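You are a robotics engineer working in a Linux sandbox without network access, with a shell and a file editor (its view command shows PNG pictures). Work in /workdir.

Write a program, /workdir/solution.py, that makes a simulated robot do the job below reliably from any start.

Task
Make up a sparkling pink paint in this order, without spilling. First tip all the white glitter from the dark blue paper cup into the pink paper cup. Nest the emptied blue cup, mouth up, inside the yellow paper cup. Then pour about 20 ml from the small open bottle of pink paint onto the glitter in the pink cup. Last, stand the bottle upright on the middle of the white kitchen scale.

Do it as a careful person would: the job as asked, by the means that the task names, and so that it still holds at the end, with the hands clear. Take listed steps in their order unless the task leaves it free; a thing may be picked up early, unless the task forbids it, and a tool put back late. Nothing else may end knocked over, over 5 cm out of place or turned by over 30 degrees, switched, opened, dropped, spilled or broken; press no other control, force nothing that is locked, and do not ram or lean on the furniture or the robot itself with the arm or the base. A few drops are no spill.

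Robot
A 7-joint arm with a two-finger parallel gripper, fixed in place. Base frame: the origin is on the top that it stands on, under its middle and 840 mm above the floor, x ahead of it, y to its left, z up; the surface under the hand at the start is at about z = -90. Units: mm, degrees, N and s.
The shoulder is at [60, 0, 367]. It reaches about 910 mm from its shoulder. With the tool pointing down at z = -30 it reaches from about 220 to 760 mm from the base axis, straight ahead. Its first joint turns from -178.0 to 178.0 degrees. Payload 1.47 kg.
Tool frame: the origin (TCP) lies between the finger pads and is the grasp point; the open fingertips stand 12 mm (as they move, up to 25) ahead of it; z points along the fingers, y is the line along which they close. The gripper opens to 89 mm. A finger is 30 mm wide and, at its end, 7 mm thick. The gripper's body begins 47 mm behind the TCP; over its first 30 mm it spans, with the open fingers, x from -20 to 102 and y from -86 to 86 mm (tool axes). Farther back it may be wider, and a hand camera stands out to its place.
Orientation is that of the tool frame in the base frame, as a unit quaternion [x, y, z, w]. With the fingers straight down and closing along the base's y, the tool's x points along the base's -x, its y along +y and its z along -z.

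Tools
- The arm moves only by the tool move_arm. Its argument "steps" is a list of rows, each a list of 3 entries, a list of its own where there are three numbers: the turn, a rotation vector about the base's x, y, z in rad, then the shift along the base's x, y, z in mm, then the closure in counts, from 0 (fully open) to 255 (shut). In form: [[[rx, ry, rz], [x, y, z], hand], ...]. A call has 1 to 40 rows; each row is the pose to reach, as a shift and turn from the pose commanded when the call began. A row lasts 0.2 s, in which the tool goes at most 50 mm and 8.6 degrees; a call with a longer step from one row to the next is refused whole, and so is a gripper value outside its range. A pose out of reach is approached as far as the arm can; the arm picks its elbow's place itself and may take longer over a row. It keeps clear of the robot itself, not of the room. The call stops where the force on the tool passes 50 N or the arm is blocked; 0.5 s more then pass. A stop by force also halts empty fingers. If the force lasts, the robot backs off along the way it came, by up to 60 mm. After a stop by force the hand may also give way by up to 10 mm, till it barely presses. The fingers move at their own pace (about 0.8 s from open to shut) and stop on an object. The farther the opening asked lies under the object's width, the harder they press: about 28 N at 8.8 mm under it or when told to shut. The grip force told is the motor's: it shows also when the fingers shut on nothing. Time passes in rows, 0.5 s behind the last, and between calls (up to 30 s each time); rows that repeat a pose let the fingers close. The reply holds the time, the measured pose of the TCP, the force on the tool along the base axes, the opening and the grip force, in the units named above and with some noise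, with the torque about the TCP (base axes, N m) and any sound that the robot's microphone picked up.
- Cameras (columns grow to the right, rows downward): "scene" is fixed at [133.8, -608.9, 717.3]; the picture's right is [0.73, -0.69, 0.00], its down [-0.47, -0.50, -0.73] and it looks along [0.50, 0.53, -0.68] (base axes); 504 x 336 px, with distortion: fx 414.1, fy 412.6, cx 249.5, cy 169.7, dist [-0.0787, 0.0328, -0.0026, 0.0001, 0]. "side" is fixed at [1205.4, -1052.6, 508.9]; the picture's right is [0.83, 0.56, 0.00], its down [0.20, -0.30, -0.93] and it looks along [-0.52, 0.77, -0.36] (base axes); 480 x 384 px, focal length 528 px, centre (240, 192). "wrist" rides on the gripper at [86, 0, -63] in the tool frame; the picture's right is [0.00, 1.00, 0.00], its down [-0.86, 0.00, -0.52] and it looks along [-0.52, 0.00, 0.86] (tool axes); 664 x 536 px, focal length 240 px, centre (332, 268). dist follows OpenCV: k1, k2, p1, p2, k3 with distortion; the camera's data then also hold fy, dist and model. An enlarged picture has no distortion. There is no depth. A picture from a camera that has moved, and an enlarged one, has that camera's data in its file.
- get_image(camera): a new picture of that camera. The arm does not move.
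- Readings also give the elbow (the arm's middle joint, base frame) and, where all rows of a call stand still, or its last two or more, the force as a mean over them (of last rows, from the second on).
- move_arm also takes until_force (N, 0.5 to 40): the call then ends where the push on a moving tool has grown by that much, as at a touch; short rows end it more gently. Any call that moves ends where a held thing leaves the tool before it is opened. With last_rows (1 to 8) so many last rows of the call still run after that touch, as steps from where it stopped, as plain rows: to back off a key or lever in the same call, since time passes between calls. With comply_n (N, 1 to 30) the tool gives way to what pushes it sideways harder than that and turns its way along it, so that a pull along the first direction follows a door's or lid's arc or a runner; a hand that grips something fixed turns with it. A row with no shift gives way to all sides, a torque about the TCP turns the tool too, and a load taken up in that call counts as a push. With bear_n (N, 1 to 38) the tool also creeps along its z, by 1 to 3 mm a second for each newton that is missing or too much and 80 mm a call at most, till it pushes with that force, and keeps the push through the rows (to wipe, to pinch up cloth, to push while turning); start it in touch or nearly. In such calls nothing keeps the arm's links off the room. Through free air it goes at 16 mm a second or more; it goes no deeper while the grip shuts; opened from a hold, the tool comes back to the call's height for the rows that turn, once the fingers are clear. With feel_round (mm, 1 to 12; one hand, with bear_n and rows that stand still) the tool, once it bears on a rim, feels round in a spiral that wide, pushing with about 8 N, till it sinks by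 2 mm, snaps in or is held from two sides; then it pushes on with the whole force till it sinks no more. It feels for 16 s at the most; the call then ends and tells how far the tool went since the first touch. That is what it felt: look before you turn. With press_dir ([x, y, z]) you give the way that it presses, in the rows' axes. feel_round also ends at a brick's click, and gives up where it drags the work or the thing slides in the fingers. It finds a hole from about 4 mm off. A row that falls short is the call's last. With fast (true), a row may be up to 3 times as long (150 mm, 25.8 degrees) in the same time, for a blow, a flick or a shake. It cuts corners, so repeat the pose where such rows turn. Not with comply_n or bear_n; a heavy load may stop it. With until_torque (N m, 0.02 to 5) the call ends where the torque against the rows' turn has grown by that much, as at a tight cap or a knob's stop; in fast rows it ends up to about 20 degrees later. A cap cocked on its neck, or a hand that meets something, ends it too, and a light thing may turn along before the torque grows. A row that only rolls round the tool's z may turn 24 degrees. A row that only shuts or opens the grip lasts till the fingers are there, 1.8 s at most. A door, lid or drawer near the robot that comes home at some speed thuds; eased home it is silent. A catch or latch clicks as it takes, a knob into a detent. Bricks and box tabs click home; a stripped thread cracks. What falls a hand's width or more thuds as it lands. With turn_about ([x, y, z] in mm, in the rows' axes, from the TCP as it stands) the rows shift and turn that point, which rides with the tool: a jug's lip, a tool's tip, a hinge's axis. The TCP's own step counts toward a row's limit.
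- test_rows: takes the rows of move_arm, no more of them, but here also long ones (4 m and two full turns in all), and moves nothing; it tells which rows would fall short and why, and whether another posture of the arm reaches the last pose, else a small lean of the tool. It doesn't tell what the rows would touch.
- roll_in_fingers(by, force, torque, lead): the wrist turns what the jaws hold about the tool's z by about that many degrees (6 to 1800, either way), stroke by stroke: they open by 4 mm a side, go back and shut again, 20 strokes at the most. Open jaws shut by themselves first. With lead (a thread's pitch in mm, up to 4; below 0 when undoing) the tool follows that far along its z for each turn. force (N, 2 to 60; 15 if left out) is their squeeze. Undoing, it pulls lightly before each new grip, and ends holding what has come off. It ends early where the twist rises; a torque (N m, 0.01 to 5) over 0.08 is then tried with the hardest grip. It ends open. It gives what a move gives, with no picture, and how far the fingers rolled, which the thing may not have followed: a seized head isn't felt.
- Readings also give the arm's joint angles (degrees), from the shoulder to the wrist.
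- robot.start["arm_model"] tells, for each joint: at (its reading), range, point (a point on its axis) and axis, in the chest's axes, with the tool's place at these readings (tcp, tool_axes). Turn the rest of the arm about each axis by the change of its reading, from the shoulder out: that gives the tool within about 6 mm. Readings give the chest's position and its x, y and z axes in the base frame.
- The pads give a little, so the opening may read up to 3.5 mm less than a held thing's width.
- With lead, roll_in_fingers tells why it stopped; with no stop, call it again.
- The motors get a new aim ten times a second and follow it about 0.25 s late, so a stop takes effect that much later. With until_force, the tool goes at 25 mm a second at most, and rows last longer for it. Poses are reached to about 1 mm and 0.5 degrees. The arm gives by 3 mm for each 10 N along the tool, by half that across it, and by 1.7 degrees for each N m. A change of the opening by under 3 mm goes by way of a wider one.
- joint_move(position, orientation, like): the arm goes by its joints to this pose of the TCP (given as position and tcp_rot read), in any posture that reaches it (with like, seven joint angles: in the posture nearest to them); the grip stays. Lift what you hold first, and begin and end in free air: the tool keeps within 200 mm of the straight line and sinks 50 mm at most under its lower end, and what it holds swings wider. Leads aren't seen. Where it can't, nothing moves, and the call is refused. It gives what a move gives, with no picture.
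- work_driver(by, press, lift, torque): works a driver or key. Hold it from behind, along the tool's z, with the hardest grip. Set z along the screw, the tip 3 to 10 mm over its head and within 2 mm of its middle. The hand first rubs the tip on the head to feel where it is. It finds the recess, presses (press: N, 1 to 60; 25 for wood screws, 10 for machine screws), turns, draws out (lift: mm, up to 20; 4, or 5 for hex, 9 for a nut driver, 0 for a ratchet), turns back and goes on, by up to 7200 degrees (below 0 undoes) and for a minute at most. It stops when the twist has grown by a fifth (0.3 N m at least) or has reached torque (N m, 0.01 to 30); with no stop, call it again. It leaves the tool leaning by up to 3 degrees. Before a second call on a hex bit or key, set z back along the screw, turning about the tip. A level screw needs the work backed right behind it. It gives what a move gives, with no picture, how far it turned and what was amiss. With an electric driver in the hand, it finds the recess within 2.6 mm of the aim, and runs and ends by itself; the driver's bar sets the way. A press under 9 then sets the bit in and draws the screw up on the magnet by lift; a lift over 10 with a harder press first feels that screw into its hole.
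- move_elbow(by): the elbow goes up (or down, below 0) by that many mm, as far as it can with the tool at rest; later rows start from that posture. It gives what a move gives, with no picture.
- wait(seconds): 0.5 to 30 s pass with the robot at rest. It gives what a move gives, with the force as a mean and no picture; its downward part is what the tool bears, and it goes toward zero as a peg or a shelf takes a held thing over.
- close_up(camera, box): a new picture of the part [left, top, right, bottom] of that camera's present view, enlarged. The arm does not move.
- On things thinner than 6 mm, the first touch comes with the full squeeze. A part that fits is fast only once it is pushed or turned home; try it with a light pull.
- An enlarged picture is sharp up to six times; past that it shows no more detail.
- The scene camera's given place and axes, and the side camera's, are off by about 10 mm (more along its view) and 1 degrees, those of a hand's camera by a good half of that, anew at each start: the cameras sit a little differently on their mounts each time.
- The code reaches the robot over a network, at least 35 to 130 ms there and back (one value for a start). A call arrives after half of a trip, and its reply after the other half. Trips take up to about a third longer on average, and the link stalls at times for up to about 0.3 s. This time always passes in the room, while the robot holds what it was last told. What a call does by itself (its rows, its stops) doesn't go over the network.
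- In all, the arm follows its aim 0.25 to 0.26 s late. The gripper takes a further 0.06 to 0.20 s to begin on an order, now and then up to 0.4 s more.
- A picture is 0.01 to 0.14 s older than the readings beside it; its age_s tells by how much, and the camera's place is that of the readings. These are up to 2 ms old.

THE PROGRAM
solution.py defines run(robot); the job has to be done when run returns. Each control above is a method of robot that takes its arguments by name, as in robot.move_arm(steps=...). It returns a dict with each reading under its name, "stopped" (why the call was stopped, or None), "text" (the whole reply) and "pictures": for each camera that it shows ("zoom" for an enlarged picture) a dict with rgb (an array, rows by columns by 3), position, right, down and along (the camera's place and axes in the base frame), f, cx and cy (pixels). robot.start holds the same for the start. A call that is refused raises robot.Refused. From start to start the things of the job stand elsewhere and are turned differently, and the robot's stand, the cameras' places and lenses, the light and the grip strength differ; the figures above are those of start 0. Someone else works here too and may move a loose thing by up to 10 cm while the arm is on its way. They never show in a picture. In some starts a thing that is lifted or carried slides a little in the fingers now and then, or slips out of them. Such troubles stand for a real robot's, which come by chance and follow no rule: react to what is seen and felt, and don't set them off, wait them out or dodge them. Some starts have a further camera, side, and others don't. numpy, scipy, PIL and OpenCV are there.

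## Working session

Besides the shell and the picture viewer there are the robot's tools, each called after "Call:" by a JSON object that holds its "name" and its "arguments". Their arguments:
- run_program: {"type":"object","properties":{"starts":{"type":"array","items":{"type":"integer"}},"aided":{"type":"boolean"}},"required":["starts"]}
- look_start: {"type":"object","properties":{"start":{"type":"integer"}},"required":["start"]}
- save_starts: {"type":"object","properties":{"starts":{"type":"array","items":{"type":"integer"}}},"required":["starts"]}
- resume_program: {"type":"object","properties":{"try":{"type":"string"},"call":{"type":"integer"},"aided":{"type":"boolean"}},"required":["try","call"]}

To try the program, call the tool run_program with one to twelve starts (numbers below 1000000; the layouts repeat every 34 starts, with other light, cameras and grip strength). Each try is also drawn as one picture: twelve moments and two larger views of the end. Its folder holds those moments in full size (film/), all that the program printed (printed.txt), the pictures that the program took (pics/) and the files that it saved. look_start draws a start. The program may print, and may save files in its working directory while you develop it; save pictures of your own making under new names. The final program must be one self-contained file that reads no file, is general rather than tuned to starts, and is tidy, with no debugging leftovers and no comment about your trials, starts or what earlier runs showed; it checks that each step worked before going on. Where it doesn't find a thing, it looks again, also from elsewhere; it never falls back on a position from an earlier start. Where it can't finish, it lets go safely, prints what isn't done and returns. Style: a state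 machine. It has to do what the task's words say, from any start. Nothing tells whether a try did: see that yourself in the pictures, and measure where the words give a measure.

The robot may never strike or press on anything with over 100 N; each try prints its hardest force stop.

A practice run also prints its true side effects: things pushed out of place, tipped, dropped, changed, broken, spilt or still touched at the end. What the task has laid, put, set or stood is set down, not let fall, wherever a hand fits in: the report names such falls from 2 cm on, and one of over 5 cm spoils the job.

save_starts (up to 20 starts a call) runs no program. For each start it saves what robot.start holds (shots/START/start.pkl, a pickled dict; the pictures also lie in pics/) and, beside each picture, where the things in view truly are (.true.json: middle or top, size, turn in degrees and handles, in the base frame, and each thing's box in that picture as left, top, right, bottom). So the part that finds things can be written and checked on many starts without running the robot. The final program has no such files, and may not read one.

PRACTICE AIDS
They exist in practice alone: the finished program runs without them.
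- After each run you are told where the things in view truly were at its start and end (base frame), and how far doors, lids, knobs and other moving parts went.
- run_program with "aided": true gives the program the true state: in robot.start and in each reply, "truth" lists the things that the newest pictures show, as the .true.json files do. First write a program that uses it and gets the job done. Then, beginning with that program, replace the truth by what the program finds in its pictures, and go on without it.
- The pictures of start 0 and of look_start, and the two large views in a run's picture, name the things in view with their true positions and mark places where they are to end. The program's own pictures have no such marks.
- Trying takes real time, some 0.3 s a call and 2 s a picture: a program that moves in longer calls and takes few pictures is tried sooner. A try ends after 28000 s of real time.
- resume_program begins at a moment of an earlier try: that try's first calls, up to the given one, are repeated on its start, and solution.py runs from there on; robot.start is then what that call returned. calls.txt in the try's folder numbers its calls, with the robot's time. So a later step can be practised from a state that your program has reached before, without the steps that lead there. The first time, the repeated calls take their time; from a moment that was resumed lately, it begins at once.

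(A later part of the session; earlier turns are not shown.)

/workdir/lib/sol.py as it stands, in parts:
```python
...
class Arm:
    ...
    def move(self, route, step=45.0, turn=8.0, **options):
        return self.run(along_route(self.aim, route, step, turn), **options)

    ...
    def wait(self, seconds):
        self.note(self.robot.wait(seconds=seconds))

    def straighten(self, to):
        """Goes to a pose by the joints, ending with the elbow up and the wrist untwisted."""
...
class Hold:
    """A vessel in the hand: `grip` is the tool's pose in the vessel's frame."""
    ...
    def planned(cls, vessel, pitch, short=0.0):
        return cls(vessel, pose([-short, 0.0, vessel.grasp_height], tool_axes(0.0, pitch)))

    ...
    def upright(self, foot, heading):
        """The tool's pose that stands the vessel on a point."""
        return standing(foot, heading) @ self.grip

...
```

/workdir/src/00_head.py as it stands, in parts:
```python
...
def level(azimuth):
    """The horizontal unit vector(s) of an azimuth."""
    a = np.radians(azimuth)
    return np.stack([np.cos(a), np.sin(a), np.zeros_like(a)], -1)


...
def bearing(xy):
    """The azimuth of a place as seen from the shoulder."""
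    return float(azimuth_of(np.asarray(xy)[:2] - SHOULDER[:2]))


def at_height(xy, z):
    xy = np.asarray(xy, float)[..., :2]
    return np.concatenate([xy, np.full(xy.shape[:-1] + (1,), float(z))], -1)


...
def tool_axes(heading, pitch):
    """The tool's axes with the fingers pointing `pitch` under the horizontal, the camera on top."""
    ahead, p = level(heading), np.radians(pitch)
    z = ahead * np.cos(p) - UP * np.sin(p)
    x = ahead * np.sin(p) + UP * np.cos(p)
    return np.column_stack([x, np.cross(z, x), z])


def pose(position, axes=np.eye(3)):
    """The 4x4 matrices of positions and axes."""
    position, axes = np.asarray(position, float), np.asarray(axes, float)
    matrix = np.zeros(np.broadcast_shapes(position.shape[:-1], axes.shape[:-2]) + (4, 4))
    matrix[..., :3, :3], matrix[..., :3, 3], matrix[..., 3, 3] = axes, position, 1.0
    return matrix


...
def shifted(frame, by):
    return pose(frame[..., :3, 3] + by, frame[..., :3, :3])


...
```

```bash
cd /workdir && cat src/30_routes.py src/40_job.py
```

```text
# ----------------------------------------------------------------------------- routes

@dataclass(frozen=True)
class Vessel:
    """How a vessel is shaped, gripped and poured from."""
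    name: str
    outline: tuple         # (height, radius) from the foot to the mouth
    mouth: tuple           # half axes of the held mouth: along the fingers, across them
    grasp_height: float
    opening: tuple         # the closure with which the hand comes at it, and the width then
    closures: tuple        # the fingers' steps as they close on it
    dry_tilt: float        # nothing runs out up to this tilt
    last_tilt: float
    lip_offset: float      # how far past the receiving cup's middle the lip is held
    lip_heights: tuple     # tilts, and the lip's heights over the receiving cup's rim

    @property
    def height(self):
        return self.outline[-1][0]


CUP = Vessel("blue", ((0.0, 22.5), (35.0, 27.0), (CUP_HEIGHT, CUP_RADIUS)), (35.0, 27.0), 64.0,
             (OPEN, 89.0), (72, 72, 72, 82, 92, 102, 110), 75.0, 130.0, -8.0, ((0, 45, 70, 90, 110, 130), (100, 72, 42, 26, 20, 28)))
BOTTLE = Vessel("bottle", ((0.0, 17.0), (35.0, 17.0), (65.0, 17.0), (BOTTLE_HEIGHT, NECK_RADIUS)), (10.0, 10.0), 48.0,
                (80, 61.0), (130, 130, 150, 170, 200, 200), 55.0, 100.0, 3.0, ((0, 45, 70, 90, 105), (125, 82, 50, 34, 28)))


@dataclass
class Hold:
    """A vessel in the hand: `grip` is the tool's pose in the vessel's frame."""
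    vessel: Vessel
    grip: np.ndarray

    @classmethod
    def planned(cls, vessel, pitch, short=0.0):
        return cls(vessel, pose([-short, 0.0, vessel.grasp_height], tool_axes(0.0, pitch)))

    @property
    def width(self):
        return 2 * np.interp(self.vessel.grasp_height - 25.0, *zip(*self.vessel.outline))

    @property
    def load(self):
        """Points on the vessel, in the tool frame."""
        rings = [radius * level(np.arange(0.0, 360.0, 45.0)) + height * UP for height, radius in self.vessel.outline]
        return placed(np.linalg.inv(self.grip), np.concatenate(rings))

    def upright(self, foot, heading):
        """The tool's pose that stands the vessel on a point."""
        return standing(foot, heading) @ self.grip

    def tipped(self, target, heading, side, swing, lift, tilts):
        """The tool's poses that tilt the vessel toward its `side`, the lip staying over the target.

        The fingers end at `heading` and begin `swing` off it; for that the vessel also turns about
        the vertical, but only while it is tilted too little to pour.
        """
        vessel, spout, tilts = self.vessel, level(side), np.asarray(tilts, float)
        hinge = np.radians(np.cross(UP, spout))
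        last_yaw = heading - azimuth_of(rotation(vessel.last_tilt * hinge) @ self.grip[:3, 2])
        yaw = np.interp(tilts, [0.0, vessel.dry_tilt], [heading + swing, last_yaw])
        axes = yawed(yaw) @ rotation(tilts[:, None] * hinge)
        stretch = np.r_[vessel.mouth, 0.0]
        lip = stretch * unit(stretch * spout) + vessel.height * UP
        height = np.interp(tilts, *vessel.lip_heights) + lift
        lips = target + vessel.lip_offset * level(side + yaw) + height[:, None] * UP
        return pose(lips - axes @ lip, axes) @ self.grip


def headings(place):
    """(dislike, heading) for the headings from which the hand may work at a place."""
    return [((turn / 75.0) ** 2, bearing(place) + turn) for turn in np.arange(-75.0, 76.0, 15.0)]


def overhead(tool, z):
    """The pose straight above `tool` at the height z, or `tool` if that is higher."""
    return shifted(tool, max(z - tool[2, 3], 0.0) * UP)


def look_options(target, distance, turn, pitch, hold):
    """Poses from which the camera sees a point clear of the hand and of what it holds."""
    options = []
    for (_, heading), (side, aside) in itertools.product(headings(target), SIGHT_LINES):
        for tilt in (0.0,) if hold else (-15.0, 0.0, 15.0):
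            axes = hold.upright(target, heading)[:3, :3] if hold else tool_axes(heading, pitch + tilt)
            tool = pose(target - axes @ (CAMERA + distance * unit(side)), axes)
            dislike = ((heading - bearing(target) - turn) / 40.0) ** 2 + (tilt / 15.0) ** 2 + aside
            options.append((dislike, [overhead(tool, target[2] + (100.0 if hold else 55.0))]))
    return options


def grasp_options(vessel, foot, pitch):
    """Ways to come at a standing vessel; at the end of its reach the hand stays a little short."""
    options = []
    for (dislike, heading), short in itertools.product(headings(foot), (0.0, 5.0, 10.0, 14.0, 18.0)):
        hold = Hold.planned(vessel, pitch, short)
        tool = hold.upright(foot, heading)
        route = [tool @ pose([0.0, 0.0, -APPROACH]), tool, shifted(tool, LIFT * UP)]
        options.append((dislike + (short / 6.0) ** 2, route, hold, heading))
    return options


def pour_options(hold, target):
    options = []
    for (dislike, heading), side, swing, lift in itertools.product(
            headings(target), (-50.0, -35.0, -20.0, 20.0, 35.0, 50.0), (0.0, 40.0), (0.0, 14.0)):
        way = (heading, side, swing * np.sign(side), lift)
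        route = hold.tipped(target, *way, np.linspace(0.0, hold.vessel.last_tilt, 14))
        options.append((dislike + (lift / 10.0) ** 2, list(route), way))
    return options


def put_options(hold, foot):
    return [(dislike, [hold.upright(foot + rise * UP, heading) for rise in (LIFT * 0.7, 0.0)])
            for dislike, heading in headings(foot)]



# ----------------------------------------------------------------------------- the job

class State(Enum):
    SURVEY = auto()
    TAKE_CUP = auto()
    TIP_GLITTER = auto()
    NEST_CUP = auto()
    TAKE_BOTTLE = auto()
    POUR_PAINT = auto()
    STAND_BOTTLE = auto()
    DONE = auto()


class Job:
    def __init__(self, robot):
        self.robot, self.arm, self.room = robot, Arm(robot), Room(robot)
        self.planner = Planner(self.arm, self.room)
        self.hold = None

    def run(self):
        steps = {State.SURVEY: self.survey, State.TAKE_CUP: self.take_cup, State.TIP_GLITTER: self.tip_glitter,
                 State.NEST_CUP: self.nest_cup, State.TAKE_BOTTLE: self.take_bottle,
                 State.POUR_PAINT: self.pour_paint, State.STAND_BOTTLE: self.stand_bottle}
        state = State.SURVEY
        while state is not State.DONE:
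            state = steps[state]()

    # ---- moving and looking

    def choose(self, options, purpose, spared=()):
        load = self.hold.load if self.hold and not spared else ()
        costs = self.planner.costs(options, self.arm.width, load, spared)
        if not np.isfinite(costs.min()):
            raise Trouble(f"there is no clear way to {purpose}")
        return options[costs.argmin()][1:]

    def look(self, name, distance=LOOK_DISTANCE, turn=0.0, pitch=55.0):
        thing = self.room.things[name]
        options = look_options(thing.top, distance + 1.5 * (thing.radius - CUP_RADIUS), turn, pitch, self.hold)
        route, = self.choose(options, f"a view of the {name}")
        self.arm.move(route)
        return self.room.view()

    def locate(self, name):
        """Finds a thing from close by. If it is not seen, looks again from farther off and from the sides."""
        viewpoints = iter(((300.0, 0.0), (250.0, 40.0), (250.0, -40.0), (380.0, 20.0), (380.0, -20.0)))
        viewpoint = None
        for _ in range(9):
            before = self.room.things[name].foot
            seen = name in self.room.update(self.look(name, *viewpoint or ()))
            if seen and not viewpoint and np.linalg.norm(self.room.things[name].foot - before) < 40.0:
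                return self.room.things[name]
            viewpoint = None if seen else next(viewpoints, None)
        raise Trouble(f"the {name} is not to be found")

    def stays(self, name, slack):
        """Whether a thing is seen now, and no farther than `slack` from its last place."""
        before = self.room.things[name].foot
        seen = self.room.update(self.room.view(), [name])
        return bool(seen) and np.linalg.norm(self.room.things[name].foot - before) < slack

    def rise(self):
        self.arm.move([overhead(self.arm.aim, self.room.table_z + 180.0)], step=25.0)

    def reset_posture(self):
        """Untwists the arm, high over the middle of the things."""
        heading = bearing(np.mean([thing.foot for thing in self.room.things.values()], 0))
        tool = pose(at_height(SHOULDER + 560.0 * level(heading), 170.0), tool_axes(heading, 45.0))
        self.arm.move([pose(tool[:3, 3], self.arm.aim[:3, :3])])
        self.arm.straighten(tool)

    # ---- taking and putting

    def best_pitch(self, vessel, goal, support):
        """The fingers' pitch that suits the grasp, the pour and the putting down alike."""
        things, costs = self.room.things, {}
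        for pitch in PITCHES:
            hold = Hold.planned(vessel, pitch)
            stations = ((grasp_options(vessel, things[vessel.name].foot, pitch), vessel.opening[1], (), [vessel.name]),
                        (pour_options(hold, things["pink"].top), hold.width, hold.load, [vessel.name]),
                        (put_options(hold, goal), hold.width, (), [vessel.name, support]))
            costs[pitch] = ((pitch - 42.0) / 15.0) ** 2 + sum(
                min(self.planner.costs(options, *rest).min(), limit)
                for (options, *rest), limit in zip(stations, (np.inf, 60.0, 60.0)))
        return min(costs, key=costs.get)

    def take(self, vessel, goal, support):
        name, arm = vessel.name, self.arm
        self.reset_posture()
        arm.set_fingers(vessel.opening[0])
        for _ in range(4):
            thing = self.locate(name)
            options = grasp_options(vessel, thing.foot, self.best_pitch(vessel, goal, support))
            (near, *_), hold, heading = self.choose(options, f"the {name}", [name])
            arm.move([near], step=30.0)
            if not self.stays(name, 10.0):
                continue
            arm.move([hold.upright(self.room.things[name].foot, heading)], step=15.0)
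            if self.stays(name, 6.0):
                break
            arm.move([near], step=20.0)
        else:
            raise Trouble(f"the {name} does not stay between the fingers")
        foot = self.room.things[name].foot
        aside = (foot - arm.pose[:3, 3]) @ arm.pose[:3, 1]
        arm.move([shifted(arm.aim, aside * arm.pose[:3, 1])])
        arm.set_fingers(*vessel.closures)
        arm.wait(2.0)
        self.hold = Hold(vessel, np.linalg.inv(standing(foot, heading)) @ arm.pose)
        del self.room.things[name]
        arm.move([shifted(arm.aim, 15.0 * UP)], step=5.0)
        arm.move([shifted(arm.aim, (LIFT - 15.0) * UP)], step=20.0)
        self.room.view()

    def put(self, foot, support, force):
        (above, down), = self.choose(put_options(self.hold, foot), f"the {support}", [support])
        self.arm.move([above], step=35.0)
        self.room.view()
        return down

    def let_go(self):
        self.arm.set_fingers(*np.linspace(self.arm.closure, self.hold.vessel.opening[0], 5)[1:])
        self.hold = None
        self.arm.move([self.arm.aim @ pose([0.0, 0.0, -APPROACH])], step=20.0)
        self.rise()

    # ---- the states

    def survey(self):
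        arm, room = self.arm, self.room
        views = [View(self.robot.start["pictures"]["wrist"])]
        room.discover(views[0])
        scene = self.robot.start["pictures"]["scene"]
        hints = [arm.pose[:3, 3], View(scene).cast(np.array([scene["cx"], scene["cy"]]), TABLE_Z)]
        for count, (swing, turn, pitch, reach, z) in enumerate(OVERVIEWS):
            feet = [thing.foot for thing in room.things.values()]
            heading = bearing(np.mean(feet if len(feet) > 1 else feet + hints, 0)) + swing
            tool = pose(at_height(SHOULDER + reach * level(heading), z), tool_axes(heading + turn, pitch))
            if count == 0:
                arm.move([pose(tool[:3, 3], yawed(heading - bearing(arm.aim[:3, 3])) @ arm.aim[:3, :3])])
            arm.straighten(tool)
            views.append(room.view())
            room.discover(views[-1])
            if count >= 2 and len(room.things) == len(THINGS):
                break
        else:
            raise Trouble("not found: " + ", ".join(name for name in THINGS if name not in room.things))
        room.measure_table(views)
        for name, turn, pitch in (("yellow", -20.0, 45.0), ("pink", 25.0, 80.0), ("pink", -25.0, 45.0)):
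            views.append(self.look(name, 170.0, turn, pitch))
        room.calibrate(views)
        for view in views:
            room.update(view)
        room.measure_table(views[:-3])
        return State.TAKE_CUP

    def take_cup(self):
        self.take(CUP, self.room.things["yellow"].foot + NEST_RELEASE * UP, "yellow")
        return State.TIP_GLITTER

    def tip_glitter(self):
        target = self.locate("pink").top
        route, way = self.choose(pour_options(self.hold, target), "pour")
        self.arm.move(route[:1], step=35.0)
        self.arm.move(list(self.hold.tipped(target, *way, np.arange(0.0, 61.0, 5.0))))
        self.stays("pink", 5.0)
        self.arm.move(list(self.hold.tipped(target, *way, [*np.arange(65.0, 95.0, 5.0), *np.arange(95.0, 130.1, 2.5)])))
        self.arm.wait(2.0)
        self.room.view()
        self.arm.move(list(self.hold.tipped(target, *way, np.arange(125.0, -1.0, -5.0))))
        self.room.view()
        return State.NEST_CUP

    def nest_cup(self):
        yellow = self.locate("yellow")
        down = self.put(yellow.foot + NEST_RELEASE * UP, "yellow", 2.5)
        self.arm.move([shifted(down, 45.0 * UP)], step=20.0)
        self.arm.move([down], step=5.0, until_force=2.5)
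        self.let_go()
        self.room.things["blue"] = Thing(yellow.foot + NESTED_RISE * UP, CUP_RADIUS, CUP_HEIGHT)
        del self.room.things["yellow"]
        self.locate("blue")
        return State.TAKE_BOTTLE

    def take_bottle(self):
        view = self.look("pink", 150.0)
        self.room.enlarged(view, self.room.things["pink"].top - 20 * UP, 50.0)
        self.take(BOTTLE, self.room.things["scale"].top, "scale")
        return State.POUR_PAINT

    def pour_paint(self):
        target = self.locate("pink").top
        route, way = self.choose(pour_options(self.hold, target), "pour")
        self.arm.move(route[:1], step=35.0)
        self.arm.move(list(self.hold.tipped(target, *way, np.arange(0.0, 56.0, 5.0))))
        self.stays("pink", 5.0)
        self.arm.run(list(self.hold.tipped(target, *way, [62, 69, 76, 83, 90, 97, 97, 97, 90, 83, 76, 69, 62, 55])))
        self.arm.wait(3.0)
        self.room.enlarged(self.room.view(), target - 20 * UP, 50.0)
        self.arm.move(list(self.hold.tipped(target, *way, np.arange(50.0, -1.0, -5.0))))
        view = self.look("pink", 170.0)
        self.room.enlarged(view, target - 20 * UP, 50.0)
        return State.STAND_BOTTLE

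    def stand_bottle(self):
        scale = self.locate("scale")
        down = self.put(scale.top, "scale", 3.0)
        self.arm.move([shifted(down, 15.0 * UP)], step=20.0)
        self.arm.move([shifted(down, -10.0 * UP)], step=2.0, until_force=3.0)
        self.let_go()
        self.room.things["bottle"] = Thing(scale.top, BOTTLE_RADIUS, BOTTLE_HEIGHT)
        self.room.enlarged(self.look("scale"), scale.top, 130.0)
        self.room.enlarged(self.look("pink", 150.0), self.room.things["pink"].top - 20 * UP, 50.0)
        self.locate("bottle")
        return State.DONE


def run(robot):
    Job(robot).run()
```

```bash
cd /workdir && cat lib/spy.py tools/dev_solution.py tools/build.sh; cat solution.py; cat tools/sheet.py
```

```text
"""Dev wrapper: logs calls, truth and pictures of a run of lib/sol.py."""
import sys, pickle, traceback, time, inspect, numpy as np
from PIL import Image
import sol as S
np.set_printoptions(precision=1,suppress=True,linewidth=220)
def ctx():
    f=sys._getframe(); out=[]
    while f:
        if f.f_code.co_filename.endswith('sol.py') and f.f_code.co_name not in('run','move','view','<dictcomp>','<genexpr>'): out.append(f.f_code.co_name)
        f=f.f_back
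    return '/'.join(out[::-1])
class Spy:
    def __init__(s,robot):
        s.r=robot; s.start=robot.start; s.Refused=robot.Refused; s.f=open('log.txt','w'); s.n=0; s.pics=[]; s.last=robot.start; s.truth=robot.start.get('truth'); s.job=None; s.seen={}
    def log(s,*a): print(*a,file=s.f,flush=True)
    def __getattr__(s,name):
        fn=getattr(s.r,name)
        def call(**kw):
            s.n+=1; r=fn(**kw); c=ctx()
            if r.get('truth'): s.truth=r['truth']
            if 'position' in r:
                s.last=r
                extra={k:v for k,v in r.items() if k not in('stopped','t','position','tcp_rot','wrist_force','moment','grip_width','grasp_force','joint angles','elbow','chest position','chest axes','truth','text','pictures','mean force') and not k.startswith('joints allow')}
                s.log(f"{s.n:3d} {c:28s} {name[:4]}{len(kw.get('steps',[])) or ''} t={r['t']} p={r['position']} F={r['wrist_force']} w={r['grip_width']} g={r['grasp_force']} q={np.round(r['joint angles']).astype(int).tolist()}",r['stopped'] or '',extra or '')
                s.changes()
            for cam,p in (r.get('pictures') or {}).items():
                j=s.job; s.pics.append(dict(n=s.n,ctx=c,cam=cam,pic=p,last={k:v for k,v in s.last.items() if k not in('pictures','text')},truth=s.truth,mount=j.room.mount.copy(),tz=j.room.table_z,grip=j.hold and (j.hold.vessel.name,j.hold.grip.copy()),things={k:(t.foot.copy()) for k,t in j.room.things.items()}))
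                Image.fromarray(p['rgb']).save(f"p{s.n:03d}.jpg",quality=90); s.log(f"{s.n:3d} {c:28s} PIC {cam}")
            return r
        return call
    def changes(s):
        T=s.truth or []; out=[]
        for kind in('paper cup','paint bottle','kitchen scale'):
            now=[(*t['centre'],t.get('tilt',0)) for t in T if t['name']==kind]
            if now!=s.seen.get(kind): out+=[f"{kind.split()[1]}{[int(x) for x in v]}" for v in now if v not in s.seen.get(kind,[])]
            s.seen[kind]=now
        if out: s.log('        truth:',*out)
def wrap(spy,cls,name,show):
    fn=getattr(cls,name)
    def w(self,*a,**k):
        r=fn(self,*a,**k)
        try: m=show(self,a,r)
        except Exception as e: m=f'show failed {e!r}'
        if m is not None: spy.log(f'      [{name}]',m)
        return r
    setattr(cls,name,w)
def run(robot,Job=None,keep=True):
    spy=Spy(robot); t0=time.time()
    import builtins
    def pr(*a): spy.log('PRINT',*a); builtins.print(*a)
    S.print=pr
    wrap(spy,S.Room,'update',lambda self,a,r:' '.join(f'{n}{self.things[n].foot}' for n in sorted(r)))
    wrap(spy,S.Room,'discover',lambda self,a,r:' '.join(f'{n}{t.foot[:2]}' for n,t in self.things.items()))
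    wrap(spy,S.Room,'measure_table',lambda self,a,r:self.table and np.array(S.astuple(self.table)))
    wrap(spy,S.Room,'calibrate',lambda self,a,r:f'{self.mount[:3]} {np.degrees(self.mount[3:])} tz {self.table_z:.1f}')
    wrap(spy,S.Planner,'costs',lambda self,a,r:None if 'best_pitch' in ctx() else f'best {r.min():.1f} of {np.isfinite(r).sum()}/{len(r)} '+' '.join(str(np.round(x,0)) if not isinstance(x,S.Hold) else f'short {-x.grip[0,3]:.0f}' for x in a[0][r.argmin()][2:]))
    wrap(spy,S.Job,'best_pitch',lambda self,a,r:r)
    for cls,name in getattr(S,'WATCH',[])+[(S.Job,n) for n in('check_hold','paint_in_cup','pour_for','recover') if hasattr(S.Job,n)]:
        wrap(spy,cls,name,lambda self,a,r:f'{a} -> {r}')
    spy.job=job=(Job or S.Job)(spy); spy.changes()
    try: job.run()
    except Exception as e:
        spy.log(traceback.format_exc()); print('EXC',repr(e)[:200])
    spy.log('END real %.0f s'%(time.time()-t0))
    if keep: pickle.dump(spy.pics,open('pics.pkl','wb'))
import sys; sys.path.insert(0,'/workdir/lib')
import spy
def run(robot): spy.run(robot)
cd /workdir; cat src/[0-9]*.py > lib/sol.py
import sys; sys.path.insert(0,'/workdir/lib')
import numpy as np, sol as S
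def run(robot):
    arm=S.Arm(robot); f=open('log.txt','w')
    T=robot.start['truth']; blue=[t for t in T if t['name']=='paper cup'][0]['centre']; az=S.bearing(blue); far=np.hypot(blue[0]-60,blue[1])>800
    arm.straighten(S.pose(S.at_height(S.SHOULDER+560*S.level(az),200),S.tool_axes(az,45)))
    hold=S.Hold.planned(S.CUP,42 if far else 36,12 if far else 0); tool=hold.upright(S.at_height(blue,-91),az)
    arm.move([tool@S.pose([0,0,-70]),tool],step=25)
    def call(hs):
        r=robot.move_arm(steps=[[[0,0,0],[0,0,0],int(h)] for h in hs]); return r
    def fmt(r): return f"{r['grip_width']}/{r['grasp_force']}/{r['wrist_force'][2]}"+(' HEARD '+r['heard'] if 'heard' in r else '')
    protos=[[[82],[92],[102]],[[100]],[[82],[94],[106]],[[86],[106]],[[106]],[[82],[92],[102],[112]],[[82,92,102,110]]]
    for rep in range(3):
        for p in protos:
            r=call([60]); t0=r['t']; out=[]
            for hs in p: r=call(hs); out.append(fmt(r))
            t1=r['t']; out.append('|')
            for k in range(4): r=call([hs[-1]]); out.append(fmt(r))
            c=[t for t in r['truth'] if t['name']=='paper cup'][0]
            print(p,'%.1fs'%(t1-t0),*out,c['centre'],c['tilt'],file=f,flush=True)
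import sys,glob
from PIL import Image, ImageDraw
out,cols,w=sys.argv[1],int(sys.argv[2]),int(sys.argv[3]); fs=sys.argv[4:]
ims=[Image.open(f).convert('RGB') for f in fs]
h=int(max(i.height*w/i.width for i in ims))
M=Image.new('RGB',(w*cols,h*((len(ims)+cols-1)//cols)))
for k,(f,im) in enumerate(zip(fs,ims)):
    im=im.resize((w,int(im.height*w/im.width)),Image.LANCZOS); ImageDraw.Draw(im).text((3,3),f.split('/')[-1][:-4],fill=(255,255,0)); M.paste(im,((k%cols)*w,(k//cols)*h))
M.save(out)
```

```bash
cd /workdir && cut -c1-200 runs/011_start6/log.txt | grep -v '^      \[' | cut -c1-150 | sed -n 14,140p; ls runs/011_start6
```

```text
 12 survey/look                  move8 t=21.6 p=[532.3, 16.9, 36.7] F=[0.3, -0.3, -0.3] w=89.0 g=0.1 q=[56, 64, -43, 145, 0, -48, 60]  
 13 survey/look                  PIC wrist
 14 take_cup/take/reset_posture  move5 t=28.4 p=[614.9, -73.5, 169.3] F=[0.3, -0.3, -0.3] w=89.0 g=0.1 q=[40, 39, -54, 138, -29, -33, 53]  
 15 take_cup/take/reset_posture/straighten join t=30.2 p=[615.3, -73.8, 170.7] F=[-0.5, -1.2, -0.2] w=89.0 g=0.1 q=[-7, 26, 0, 140, 0, -31, 0]  
 16 take_cup/take/set_fingers    move1 t=31.0 p=[615.3, -73.5, 170.2] F=[1.0, -1.5, -0.3] w=89.0 g=0.1 q=[-7, 26, 0, 140, 0, -31, 0]  
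 17 take_cup/take/locate/look    move3 t=32.2 p=[624.3, -141.6, 67.7] F=[0.0, 0.6, 0.0] w=89.0 g=0.0 q=[-13, 42, -1, 127, -2, -24, 2]  
 18 take_cup/take/locate/look    PIC wrist
 19 take_cup/take                move3 t=35.4 p=[669.2, -153.7, 16.9] F=[0.5, 0.1, 0.7] w=89.0 g=0.1 q=[-13, 66, -2, 111, 0, -51, 2]  
 20 take_cup/take/stays          PIC wrist
 21 take_cup/take                move5 t=37.0 p=[723.8, -170.1, -24.5] F=[0.3, -0.3, 0.2] w=89.0 g=0.1 q=[-13, 77, -2, 91, -1, -42, 2]  
 22 take_cup/take/stays          PIC wrist
 23 take_cup/take                move1 t=37.9 p=[723.7, -168.7, -24.5] F=[-0.3, -1.1, -0.4] w=89.0 g=0.0 q=[-13, 77, -2, 91, 0, -42, 2]  
 24 take_cup/take/set_fingers    move7 t=40.4 p=[723.9, -168.2, -24.2] F=[-1.5, -0.6, 1.2] w=51.9 g=4.8 q=[-13, 77, -2, 91, 0, -43, 2]  
        truth: cup[724, -168, -54, 0]
 25 take_cup/take/wait           wait t=43.0 p=[724.2, -168.9, -23.9] F=[-0.8, 0.0, 2.8] w=51.9 g=2.5 q=[-13, 77, -2, 91, 0, -42, 2]  
        truth: cup[725, -169, -54, 0]
 26 take_cup/take                move3 t=44.1 p=[724.5, -167.4, -9.5] F=[0.3, -1.2, -0.1] w=51.9 g=2.4 q=[-13, 74, -2, 94, 0, -42, 2]  
        truth: cup[725, -167, -40, 0]
 27 take_cup/take                move6 t=45.9 p=[724.3, -168.2, 93.1] F=[-0.4, -0.1, 0.1] w=51.9 g=2.5 q=[-13, 56, -2, 108, -1, -38, 2]  
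        truth: cup[725, -168, 63, 0]
 28 take_cup/take                PIC wrist
 29 tip_glitter/locate/look      move8 t=48.1 p=[501.8, 22.6, 82.9] F=[0.2, 0.7, -0.4] w=51.9 g=2.3 q=[11, 50, 8, 149, 31, -73, 5]  
        truth: cup[502, 22, 52, 0]
 30 tip_glitter/locate/look      PIC wrist
 31 tip_glitter                  move3 t=50.3 p=[583.7, -7.6, 76.1] F=[0.3, -0.4, 0.0] w=51.9 g=2.4 q=[-2, 51, -3, 138, -8, -64, 1]  
        truth: cup[584, -7, 46, 0]
 32 tip_glitter                  move25 t=56.0 p=[626.8, 17.9, 61.8] F=[0.3, -0.6, 0.5] w=51.9 g=2.3 q=[28, 43, -24, 114, 66, 19, 38]  
        truth: cup[631, 44, 46, 60]
 33 tip_glitter/stays            PIC wrist
 34 tip_glitter                  move24 t=61.5 p=[618.0, -18.8, 38.8] F=[-1.2, -0.6, 0.5] w=51.9 g=2.3 q=[-15, 57, -8, 112, 115, 80, -2]  
        truth: cup[630, 2, 58, 130]
 35 tip_glitter/wait             wait t=64.0 p=[617.9, -18.6, 38.9] F=[-0.2, 0.7, -0.4] w=51.9 g=3.1 q=[-15, 57, -8, 112, 115, 80, -2]  
 36 tip_glitter                  PIC wrist
 37 tip_glitter                  move40 t=72.8 p=[586.4, -3.1, 76.7] F=[-1.0, 0.4, 0.3] w=51.9 g=1.9 q=[-1, 49, 0, 139, -2, -60, 1]  
        truth: cup[586, -2, 46, 2]
 38 tip_glitter                  move1 t=73.6 p=[586.3, -5.2, 76.0] F=[0.0, 0.5, -0.3] w=51.9 g=2.7 q=[-3, 51, -1, 138, -7, -62, 0]  
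        truth: cup[587, -5, 46, 0]
 39 tip_glitter                  PIC wrist
 40 nest_cup/locate/look         move3 t=74.8 p=[508.5, 54.3, 81.5] F=[-0.6, 0.3, -0.8] w=51.9 g=2.6 q=[-5, 50, -4, 148, -31, -71, -8]  
        truth: cup[509, 55, 51, 0]
 41 nest_cup/locate/look         PIC wrist
 42 nest_cup/put                 move4 t=77.2 p=[621.3, 107.7, 94.4] F=[-0.1, 0.1, 0.1] w=51.9 g=2.4 q=[7, 49, 4, 132, 0, -55, -3]  
        truth: cup[622, 108, 64, 0]
 43 nest_cup/put                 PIC wrist
 44 nest_cup                     move2 t=79.0 p=[620.2, 108.1, 56.0] F=[1.0, -0.7, 0.6] w=51.9 g=2.6 q=[8, 56, 4, 128, 0, -58, -3]  
        truth: cup[621, 108, 25, 0]
 45 nest_cup                     move9 t=81.3 p=[620.3, 109.6, 10.2] F=[0.6, 0.1, -0.3] w=51.9 g=2.6 q=[8, 65, 3, 121, 0, -60, -3]  
        truth: cup[621, 110, -20, 0]
 46 nest_cup/let_go/set_fingers  move4 t=83.5 p=[620.2, 109.7, 10.1] F=[-0.4, 0.2, -0.7] w=89.0 g=0.2 q=[8, 65, 3, 122, 0, -60, -3]  
        truth: cup[620, 110, -30, 0]
 47 nest_cup/let_go              move4 t=84.8 p=[565.0, 99.1, 51.0] F=[-0.3, 0.2, -0.5] w=89.0 g=0.1 q=[8, 56, 3, 137, 0, -66, -3]  
 48 nest_cup/let_go/rise         move2 t=85.8 p=[563.7, 99.0, 89.6] F=[-0.4, 0.0, -0.5] w=89.0 g=0.0 q=[7, 48, 4, 142, 1, -63, -3]  
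 49 nest_cup/locate/look         move3 t=87.0 p=[516.0, 90.3, 91.0] F=[-0.1, 0.0, 0.3] w=89.0 g=0.1 q=[8, 30, 4, 151, 3, -37, -3]  
 50 nest_cup/locate/look         PIC wrist
 51 take_bottle/look             move3 t=88.4 p=[538.4, -11.0, 36.9] F=[0.4, -0.6, 0.3] w=89.0 g=0.0 q=[-2, 43, 0, 144, 0, -42, 0]  
 52 take_bottle/look             PIC wrist
 53 take_bottle/enlarged         PIC zoom
 54 take_bottle/take/reset_posture move4 t=89.9 p=[618.3, -50.7, 171.4] F=[0.0, 0.2, 0.1] w=89.0 g=0.0 q=[-14, 22, 6, 136, -10, -13, 2]  
 55 take_bottle/take/reset_posture/straighten join t=91.0 p=[617.7, -51.8, 169.9] F=[-0.1, -1.0, -0.7] w=89.0 g=0.1 q=[-5, 26, -1, 140, -1, -32, 1]  
 56 take_bottle/take/set_fingers move1 t=92.2 p=[617.7, -51.9, 169.8] F=[-0.9, 0.1, 0.1] w=60.9 g=0.1 q=[-5, 26, -1, 140, -1, -32, 1]  
 57 take_bottle/take/locate/look move6 t=94.0 p=[526.5, -265.2, 62.3] F=[-0.3, 0.6, 0.0] w=60.9 g=0.1 q=[-25, 40, -6, 135, -6, -31, 7]  
 58 take_bottle/take/locate/look PIC wrist
 59 take_bottle/take             move3 t=97.0 p=[562.9, -283.4, 4.6] F=[0.0, -0.6, -0.4] w=60.9 g=0.1 q=[-24, 62, -6, 121, -2, -51, 7]  
 60 take_bottle/take/stays       PIC wrist
 61 take_bottle/take             move5 t=98.8 p=[610.8, -305.8, -42.7] F=[-1.0, -0.5, -0.6] w=60.9 g=0.1 q=[-25, 73, -5, 103, -2, -44, 7]  
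 62 take_bottle/take/stays       PIC wrist
 63 take_bottle/take             move1 t=99.7 p=[610.1, -307.4, -42.2] F=[0.3, -0.2, 0.2] w=60.9 g=0.0 q=[-25, 73, -5, 103, -2, -44, 7]  
 64 take_bottle/take/set_fingers move6 t=102.7 p=[610.3, -307.3, -42.1] F=[0.6, -0.5, 0.5] w=33.2 g=26.7 q=[-25, 73, -5, 103, -2, -44, 7]  
        truth: bottle[608, -306, -46, 0]
 65 take_bottle/take/wait        wait t=105.2 p=[610.3, -307.3, -42.1] F=[0.1, 0.9, 0.4] w=33.2 g=26.5 q=[-25, 73, -5, 103, -2, -44, 7]  
 66 take_bottle/take             move3 t=106.4 p=[609.7, -305.8, -26.9] F=[-0.7, 0.2, -1.5] w=33.2 g=26.9 q=[-25, 70, -5, 106, -2, -44, 7]  
        truth: bottle[608, -305, -31, 0]
 67 take_bottle/take             move6 t=108.1 p=[610.8, -305.7, 78.8] F=[0.7, -0.2, 0.0] w=33.2 g=27.0 q=[-24, 51, -6, 119, -4, -38, 7]  
        truth: bottle[609, -305, 75, 0]
 68 take_bottle/take             PIC wrist
 69 pour_paint/locate/look       move8 t=110.5 p=[504.6, -10.6, 84.0] F=[0.2, 0.7, -0.6] w=33.2 g=26.8 q=[-3, 44, 2, 154, 1, -66, -2]  
        truth: bottle[502, -11, 80, 0]
 70 pour_paint/locate/look       PIC wrist
 71 pour_paint                   move4 t=112.4 p=[620.0, -14.3, 66.5] F=[-0.9, 0.3, -1.1] w=33.2 g=27.0 q=[7, 50, 2, 129, 26, -48, -2]  
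        truth: bottle[618, -14, 63, 0]
 72 pour_paint                   move23 t=117.6 p=[656.6, -30.7, 33.8] F=[-0.2, 0.0, -0.4] w=33.2 g=27.0 q=[-48, 62, 43, 103, -66, 26, -99]  
        truth: bottle[660, -34, 33, 55]
 73 pour_paint/stays             PIC wrist
 74 pour_paint                   move14 t=121.0 p=[657.1, -31.0, 35.3] F=[0.0, 0.2, -0.9] w=33.2 g=26.2 q=[-44, 59, 40, 104, -60, 23, -102]  
        truth: bottle[660, -34, 35, 55]
 75 pour_paint/wait              wait t=124.6 p=[657.2, -31.4, 35.2] F=[0.0, -0.8, -0.8] w=33.2 g=26.0 q=[-44, 59, 39, 104, -60, 23, -102]  
        truth: bottle[661, -34, 35, 55]
 76 pour_paint                   PIC wrist
 77 pour_paint/enlarged          PIC zoom
 78 pour_paint                   move22 t=129.9 p=[620.8, -14.3, 66.1] F=[0.1, 0.5, -0.4] w=33.2 g=25.8 q=[0, 51, 10, 128, 29, -50, -10]  
        truth: bottle[619, -14, 62, 0]
 79 pour_paint/look              move3 t=131.2 p=[522.9, -8.1, 81.0] F=[0.2, -0.1, -0.7] w=33.2 g=26.1 q=[-10, 45, 9, 151, 3, -63, -8]  
        truth: bottle[521, -8, 77, 0]
 80 pour_paint/look              PIC wrist
 81 pour_paint/enlarged          PIC zoom
 82 stand_bottle/locate/look     move7 t=133.3 p=[360.2, -194.0, 84.6] F=[0.9, 0.7, 0.0] w=33.2 g=26.0 q=[-50, 50, -21, 131, -98, -64, -1]  
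        truth: bottle[359, -195, 80, 0]
 83 stand_bottle/locate/look     PIC wrist
 84 stand_bottle/put             move7 t=135.5 p=[406.9, 27.7, 57.4] F=[0.1, -0.4, -0.6] w=33.2 g=26.3 q=[-25, 54, -8, 123, -110, -56, 1]  
        truth: bottle[406, 26, 53, 0]
 85 stand_bottle/put             PIC wrist
 86 stand_bottle                 move4 t=137.0 p=[408.1, 27.4, -11.4] F=[-0.2, -0.3, 0.6] w=33.2 g=26.4 q=[-27, 66, -7, 115, -106, -54, -4]  
        truth: bottle[408, 25, -15, 0]
 87 stand_bottle                 move13 t=139.4 p=[408.6, 27.9, -23.8] F=[-0.6, 0.9, 0.7] w=33.2 g=26.4 q=[-27, 68, -6, 114, -106, -54, -4] stopped in
        truth: bottle[408, 26, -28, 0]
 88 stand_bottle/let_go/set_fingers move4 t=142.0 p=[408.5, 27.9, -24.0] F=[0.4, -0.5, 0.4] w=60.6 g=0.1 q=[-27, 68, -6, 114, -106, -54, -4]  
 89 stand_bottle/let_go          move4 t=143.3 p=[397.2, -22.9, 21.6] F=[-0.2, 0.7, -0.2] w=60.6 g=0.1 q=[-28, 62, -12, 115, -113, -60, -1]  
 90 stand_bottle/let_go/rise     move3 t=144.5 p=[398.5, -23.1, 90.1] F=[-0.1, 0.2, 0.3] w=60.6 g=0.1 q=[-26, 50, -15, 121, -116, -62, 5]  
 91 stand_bottle/look            move8 t=146.7 p=[339.8, -160.4, 119.9] F=[-0.6, 0.0, 0.0] w=60.6 g=0.0 q=[-39, 26, -28, 155, -88, -47, 5]  
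 92 stand_bottle/look            PIC wrist
 93 stand_bottle/enlarged        PIC zoom
 94 stand_bottle/look            move7 t=149.6 p=[538.3, -11.5, 36.1] F=[-0.6, -0.7, 0.0] w=60.6 g=0.1 q=[2, 43, -4, 144, -4, -42, 4]  
 95 stand_bottle/look            PIC wrist
 96 stand_bottle/enlarged        PIC zoom
 97 stand_bottle/locate/look     move6 t=152.3 p=[369.1, 133.6, 68.9] F=[-0.5, -0.2, 0.3] w=60.6 g=0.0 q=[49, 35, 10, 153, 74, -42, 12]  
 98 stand_bottle/locate/look     PIC wrist
 99 stand_bottle/locate/look     move3 t=153.8 p=[321.6, 168.3, 152.5] F=[-0.2, 0.3, -0.5] w=60.6 g=0.2 q=[55, 12, 18, 162, 92, -38, -11]  
100 stand_bottle/locate/look     PIC wrist
101 stand_bottle/locate/look     move2 t=155.2 p=[359.9, 139.4, 130.6] F=[0.3, -0.5, -0.9] w=60.6 g=0.0 q=[37, 11, 13, 150, 114, -22, -57]  
102 stand_bottle/locate/look     PIC wrist
103 stand_bottle/locate/look     move5 t=157.0 p=[321.7, 100.5, 128.6] F=[-0.5, 0.4, -0.1] w=60.6 g=0.1 q=[53, 22, 12, 154, 108, -40, -6]  
104 stand_bottle/locate/look     PIC wrist
105 stand_bottle/locate/look     move6 t=159.0 p=[314.5, 18.5, 281.6] F=[0.2, -0.1, -0.6] w=60.6 g=0.1 q=[59, -38, -32, 153, 142, -48, -132]  
106 stand_bottle/locate/look     PIC wrist
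107 stand_bottle/locate/look     move5 t=160.9 p=[264.1, 95.6, 249.2] F=[-0.4, -0.7, 1.0] w=60.6 g=0.1 q=[46, -16, 26, 160, 140, -47, -52]  
108 stand_bottle/locate/look     PIC wrist
109 stand_bottle/locate/look     move5 t=162.9 p=[369.1, 133.8, 71.8] F=[0.1, 0.6, 0.3] w=60.6 g=0.0 q=[41, 36, 17, 152, 75, -46, 7]  
calls.txt
film
film.png
log.txt
p003.jpg
p005.jpg
p007.jpg
p009.jpg
p011.jpg
p013.jpg
p018.jpg
p020.jpg
p022.jpg
p028.jpg
p030.jpg
p033.jpg
p036.jpg
p039.jpg
p041.jpg
p043.jpg
p050.jpg
p052.jpg
p053.jpg
p058.jpg
p060.jpg
p062.jpg
p068.jpg
p070.jpg
p073.jpg
p076.jpg
p077.jpg
p080.jpg
p081.jpg
p083.jpg
p085.jpg
p092.jpg
p093.jpg
p095.jpg
p096.jpg
p098.jpg
p100.jpg
p102.jpg
p104.jpg
p106.jpg
p108.jpg
p110.jpg
p112.jpg
p114.jpg
pics
pics.pkl
printed.txt
solution.py
```

```bash
cd /workdir && cat runs/012_start6/log.txt runs/012_start9/log.txt | cut -c1-200
```

```text
[[82], [92], [102]] 2.9s 60.4/0.3/-0.2 56.7/1.2/0.4 53.9/3.3/2.0 | 53.9/2.4/0.8 53.9/2.6/1.0 53.9/1.8/1.4 53.9/2.7/2.4 [724.0, -169.0, -54.0] 0
[[100]] 0.9s 54.9/3.7/1.6 | 54.4/2.6/1.5 54.4/1.7/1.8 54.4/2.6/1.1 54.4/2.0/1.2 [724.0, -169.0, -54.0] 0
[[82], [94], [106]] 3.7s 60.6/0.2/0.3 57.8/3.8/0.7 52.5/3.9/2.3 | 52.2/4.0/2.8 52.2/3.5/2.8 52.2/3.5/2.2 52.2/3.9/2.6 [726.0, -169.0, -54.0] 0
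[[86], [106]] 2.5s 59.3/0.7/0.6 52.5/3.1/1.5 | 53.1/2.8/1.0 53.1/2.9/0.7 52.7/3.2/-0.3 52.7/2.7/-0.1 [726.0, -169.0, -54.0] 0
[[106]] 1.5s 53.2/3.7/1.2 | 53.2/2.6/2.1 53.2/3.5/1.7 53.2/3.2/2.7 53.2/2.7/1.4 [727.0, -169.0, -54.0] 0
[[82], [92], [102], [112]] 3.8s 60.7/0.1/0.3 51.2/10.6/1.0 54.6/4.9/0.1 50.8/4.9/1.1 | 51.9/6.3/0.7 50.8/3.1/2.2 50.8/2.8/2.1 50.8/3.2/1.0 [729.0, -169.0, -54.0] 0
[[82, 92, 102, 110]] 1.6s 50.9/3.7/2.5 | 50.4/2.8/2.8 50.4/2.9/2.4 50.4/2.8/2.4 50.4/2.5/2.6 [729.0, -169.0, -54.0] 0
[[82], [92], [102]] 3.1s 60.1/0.1/0.1 57.2/0.9/0.4 53.1/2.4/1.5 | 53.1/1.8/1.2 53.1/1.9/1.3 53.1/1.5/0.3 53.1/1.5/0.3 [730.0, -169.0, -54.0] 0
[[100]] 1.2s 54.2/1.9/0.4 | 54.2/1.6/0.2 54.2/1.1/0.8 54.2/1.3/-0.4 54.2/1.0/1.5 [730.0, -170.0, -54.0] 0
[[82], [94], [106]] 3.9s 60.2/0.0/0.1 56.5/0.5/0.0 53.3/2.7/1.3 | 52.7/1.5/0.9 52.7/1.9/-0.4 52.7/1.3/0.0 52.7/1.6/0.9 [730.0, -170.0, -54.0] 0
[[86], [106]] 3.2s 59.1/0.0/0.7 52.9/1.5/0.4 | 52.9/1.5/0.8 52.9/2.0/0.3 52.9/1.6/0.2 52.9/1.7/-0.2 [731.0, -170.0, -54.0] 0
[[106]] 1.1s 52.7/2.7/1.3 | 52.7/1.7/1.8 52.7/1.4/0.7 52.7/1.5/1.9 52.7/1.9/1.1 [732.0, -170.0, -54.0] 0
[[82], [92], [102], [112]] 4.1s 60.0/0.1/0.2 57.3/0.6/-0.1 53.3/2.3/1.3 50.3/3.3/2.5 | 50.3/2.8/2.0 50.3/2.7/1.7 50.3/3.0/2.0 50.3/2.9/2.8 [732.0, -170.0, -54.0] 0
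[[82, 92, 102, 110]] 1.8s 50.8/3.0/2.6 | 50.8/3.0/1.7 50.8/2.6/1.7 50.8/2.4/2.1 50.8/2.2/1.0 [732.0, -170.0, -54.0] 0
[[82], [92], [102]] 2.9s 60.3/0.0/-0.2 56.9/0.4/0.6 53.6/2.5/1.3 | 53.0/1.2/0.6 53.0/0.8/0.4 53.0/1.6/0.4 53.0/1.3/1.0 [733.0, -170.0, -54.0] 0
[[100]] 1.2s 54.7/1.7/0.9 | 54.5/0.9/1.0 54.5/0.7/0.2 54.5/0.7/0.8 54.5/0.1/0.6 [733.0, -171.0, -54.0] 0
[[82], [94], [106]] 2.9s 60.4/0.1/0.5 56.9/0.8/0.1 51.7/2.8/1.8 | 51.7/1.5/1.1 51.7/2.1/1.6 51.7/1.8/0.8 51.7/2.0/2.0 [733.0, -171.0, -54.0] 0
[[86], [106]] 2.7s 59.0/0.0/0.4 51.3/14.7/2.3 | 54.0/4.3/1.4 56.2/0.1/0.7 51.4/12.6/0.3 54.3/5.8/-0.7 [736.0, -171.0, -54.0] 0
[[106]] 1.1s 52.7/2.8/0.5 | 52.4/1.3/1.3 52.4/0.9/-0.8 52.4/1.9/-0.2 52.4/1.5/0.2 [736.0, -171.0, -54.0] 0
[[82], [92], [102], [112]] 4.1s 60.8/0.1/-0.9 56.5/0.1/0.5 53.3/1.1/1.7 50.6/3.1/0.5 | 50.0/3.1/1.3 50.0/2.6/1.5 50.0/2.5/1.2 50.0/2.7/1.1 [736.0, -171.0, -54.0] 0
[[82, 92, 102, 110]] 1.8s 50.2/11.2/2.6 | 51.7/2.6/1.0 53.1/5.5/1.2 51.3/0.5/-0.5 51.3/1.5/-0.6 [737.0, -171.0, -54.0] 0
[[82], [92], [102]] 2.6s 59.9/0.2/0.7 56.8/1.9/0.6 53.6/2.7/0.8 | 53.6/2.2/0.6 53.6/2.6/1.2 53.6/2.4/0.5 53.6/2.2/1.9 [813.0, -338.0, -54.0] 0
[[100]] 1.1s 54.2/2.7/0.2 | 54.2/2.1/0.6 54.2/1.9/1.7 54.2/2.2/0.6 54.2/2.1/2.1 [814.0, -338.0, -54.0] 0
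[[82], [94], [106]] 3.7s 59.6/0.1/-0.4 56.7/1.4/0.6 51.9/3.5/1.5 | 51.9/3.3/2.6 51.9/2.7/2.0 51.9/3.3/1.2 51.9/3.5/2.1 [815.0, -338.0, -54.0] 0
[[86], [106]] 2.1s 58.8/0.4/0.1 50.6/4.7/1.9 | 50.6/4.3/2.1 50.6/3.7/1.9 50.6/4.2/2.8 50.6/4.5/2.5 [816.0, -338.0, -54.0] 0
[[106]] 1.4s 52.4/2.8/2.9 | 52.4/3.6/2.2 52.4/3.5/2.4 52.4/3.3/1.9 52.4/3.2/1.9 [817.0, -339.0, -54.0] 0
[[82], [92], [102], [112]] 4.7s 59.9/0.1/-0.2 51.5/12.3/2.5 53.9/1.9/0.6 62.4/0.0/-1.6 HEARD crack | 50.9/2.4/0.3 50.9/1.1/0.8 50.9/1.0/0.7 50.9/1.2/1.5 [819.0, -340.0, -54.0] 0
[[82, 92, 102, 110]] 2.6s 51.2/1.9/0.6 | 51.2/1.0/1.5 51.2/1.8/-0.1 51.2/1.4/1.3 51.2/1.1/0.6 [820.0, -340.0, -54.0] 0
[[82], [92], [102]] 3.4s 59.8/0.0/-0.5 57.2/0.0/-0.4 53.9/0.5/-0.3 | 53.9/0.2/-0.2 53.9/0.4/-1.0 53.9/0.3/-0.1 53.9/0.7/-0.4 [820.0, -340.0, -54.0] 0
[[100]] 1.2s 54.5/0.5/0.8 | 54.5/0.4/-0.1 54.5/0.4/0.2 54.5/0.1/1.0 54.5/0.3/0.1 [820.0, -340.0, -54.0] 0
[[82], [94], [106]] 3.4s 60.1/0.0/-0.5 55.8/0.1/-0.2 52.7/2.2/0.3 | 52.0/0.8/1.0 52.0/1.2/0.2 52.0/0.5/0.5 52.0/0.5/1.1 [821.0, -341.0, -54.0] 0
[[86], [106]] 1.9s 58.7/0.2/1.0 52.1/1.2/-0.4 | 52.1/0.6/1.4 52.5/0.2/0.1 52.1/0.9/1.2 52.5/0.6/1.8 [821.0, -341.0, -54.0] 0
[[106]] 1.1s 50.4/14.7/0.3 | 52.2/0.8/0.5 52.2/1.2/0.7 52.2/0.5/1.2 52.2/1.1/0.2 [822.0, -341.0, -54.0] 0
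[[82], [92], [102], [112]] 4.6s 60.7/0.1/-0.1 56.5/0.1/0.2 53.7/0.6/-0.3 49.2/1.9/1.3 | 49.2/1.5/1.6 49.2/2.3/1.3 49.2/1.3/0.9 49.2/1.8/1.0 [822.0, -341.0, -54.0] 0
[[82, 92, 102, 110]] 1.6s 50.2/1.8/0.6 | 50.2/1.3/0.2 50.2/1.7/0.0 50.2/1.2/1.3 50.2/1.4/1.5 [822.0, -341.0, -54.0] 0
[[82], [92], [102]] 3.5s 59.9/0.0/0.2 57.1/0.1/0.1 53.0/0.5/0.6 | 53.0/0.9/0.8 53.0/0.6/0.4 53.0/0.6/0.1 53.0/0.5/0.2 [822.0, -341.0, -54.0] 0
[[100]] 1.0s 54.0/0.1/-0.1 | 54.0/0.1/-0.8 54.0/0.1/-0.5 54.0/0.1/0.1 54.0/0.1/0.6 [822.0, -341.0, -54.0] 0
[[82], [94], [106]] 3.3s 59.9/0.0/0.8 56.1/0.1/0.6 52.0/3.9/0.5 | 52.7/0.9/0.0 52.2/0.6/-0.1 52.2/0.6/0.3 52.2/0.8/0.0 [823.0, -342.0, -54.0] 0
[[86], [106]] 1.9s 59.2/0.0/-0.5 52.2/0.3/0.2 | 52.2/1.0/-0.2 52.2/1.1/0.5 52.2/1.0/-0.4 52.2/0.7/0.9 [823.0, -342.0, -54.0] 0
[[106]] 1.1s 52.1/0.8/-0.2 | 53.1/0.3/0.5 52.5/0.6/0.3 52.5/0.4/0.0 53.0/0.8/0.6 [823.0, -342.0, -54.0] 0
[[82], [92], [102], [112]] 4.7s 60.1/0.1/-0.2 56.5/0.0/0.0 53.5/0.1/0.3 50.0/1.2/-0.1 | 50.0/1.2/1.3 50.0/1.1/0.0 50.0/1.4/0.4 50.0/1.8/0.1 [824.0, -342.0, -54.0] 0
[[82, 92, 102, 110]] 1.7s 50.5/1.6/0.4 | 50.5/0.9/0.8 50.5/0.8/0.5 50.5/1.1/1.4 50.5/1.4/1.3 [824.0, -342.0, -54.0] 0
```

```bash
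cd /workdir && cat > solution.py <<'EOF'
import sys; sys.path.insert(0,'/workdir/lib')
import numpy as np, sol as S
def run(robot):
    arm=S.Arm(robot); f=open('log.txt','w')
    T=robot.start['truth']; cups=[t['centre'] for t in T if t['name']=='paper cup']
    az=S.bearing(cups[0])
    arm.straighten(S.pose(S.at_height(S.SHOULDER+560*S.level(az),200),S.tool_axes(az,45)))
    def call(hs,wiggle=0):
        return robot.move_arm(steps=[[[0,0,0],[0,0,wiggle*((len(hs)-1-k)%2)],int(h)] for k,h in enumerate(hs)])
    def fmt(r): return f"{r['grip_width']}/{r['grasp_force']}"+(' HEARD '+r['heard'] if 'heard' in r else '')
    for name,a,b in (('air 60-100',60,100),('air 82-92',82,92)):
        out=[]
        for k in range(20):
            t0=call([a])['t']; r=call([b]); out.append('%.1fs '%(r['t']-t0)+fmt(r))
        print(name,*out,sep=' | ',file=f,flush=True)
    for name,a,b in (('air moving 60-100',60,100),('air moving 82-92',82,92)):
        out=[]
        for k in range(15):
            t0=call([a])['t']; r=robot.move_arm(steps=[[[0,0,0],[0,0,2*(-1)**k],b]]); out.append('%.1fs '%(r['t']-t0)+fmt(r))
        print(name,*out,sep=' | ',file=f,flush=True)
    call([0]); arm.aim=S.shifted(arm.aim,np.zeros(3))
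    for ci in (0,1):
        az=S.bearing(cups[ci]); hold=S.Hold.planned(S.CUP,42,0); c=cups[ci]
        tool=hold.upright(S.at_height(c,-90),az)
        arm.move([S.shifted(tool@S.pose([0,0,-70]),80*S.UP),tool@S.pose([0,0,-70]),tool],step=30)
        for rep in range(24):
            r=call([60]); t0=r['t']; arm.closure=60
            c=[t for t in r['truth'] if t['name']=='paper cup']; c=min(c,key=lambda t:np.hypot(*(np.array(t['centre'][:2])-tool[:2,3])))
            if rep%4==3:
                tool=hold.upright(S.at_height(c['centre'],-90),az); arm.move([tool]); t0+=1
            r=call([100]); out=['%.1fs'%(r['t']-t0),fmt(r)]
            for k in range(2): r=robot.wait(seconds=0.5); out.append(fmt(r))
            print(ci,*out,c['centre'],file=f,flush=True)
        call([0]); arm.closure=0
        arm.move([tool@S.pose([0,0,-70]),S.shifted(tool@S.pose([0,0,-70]),80*S.UP)])
EOF
python3 tools/sheet.py view/s.png 4 440 runs/011_start6/p0{22,28,30,33,36,39,41,43,50,53,62,68}.jpg
```

```text
(no output)
```

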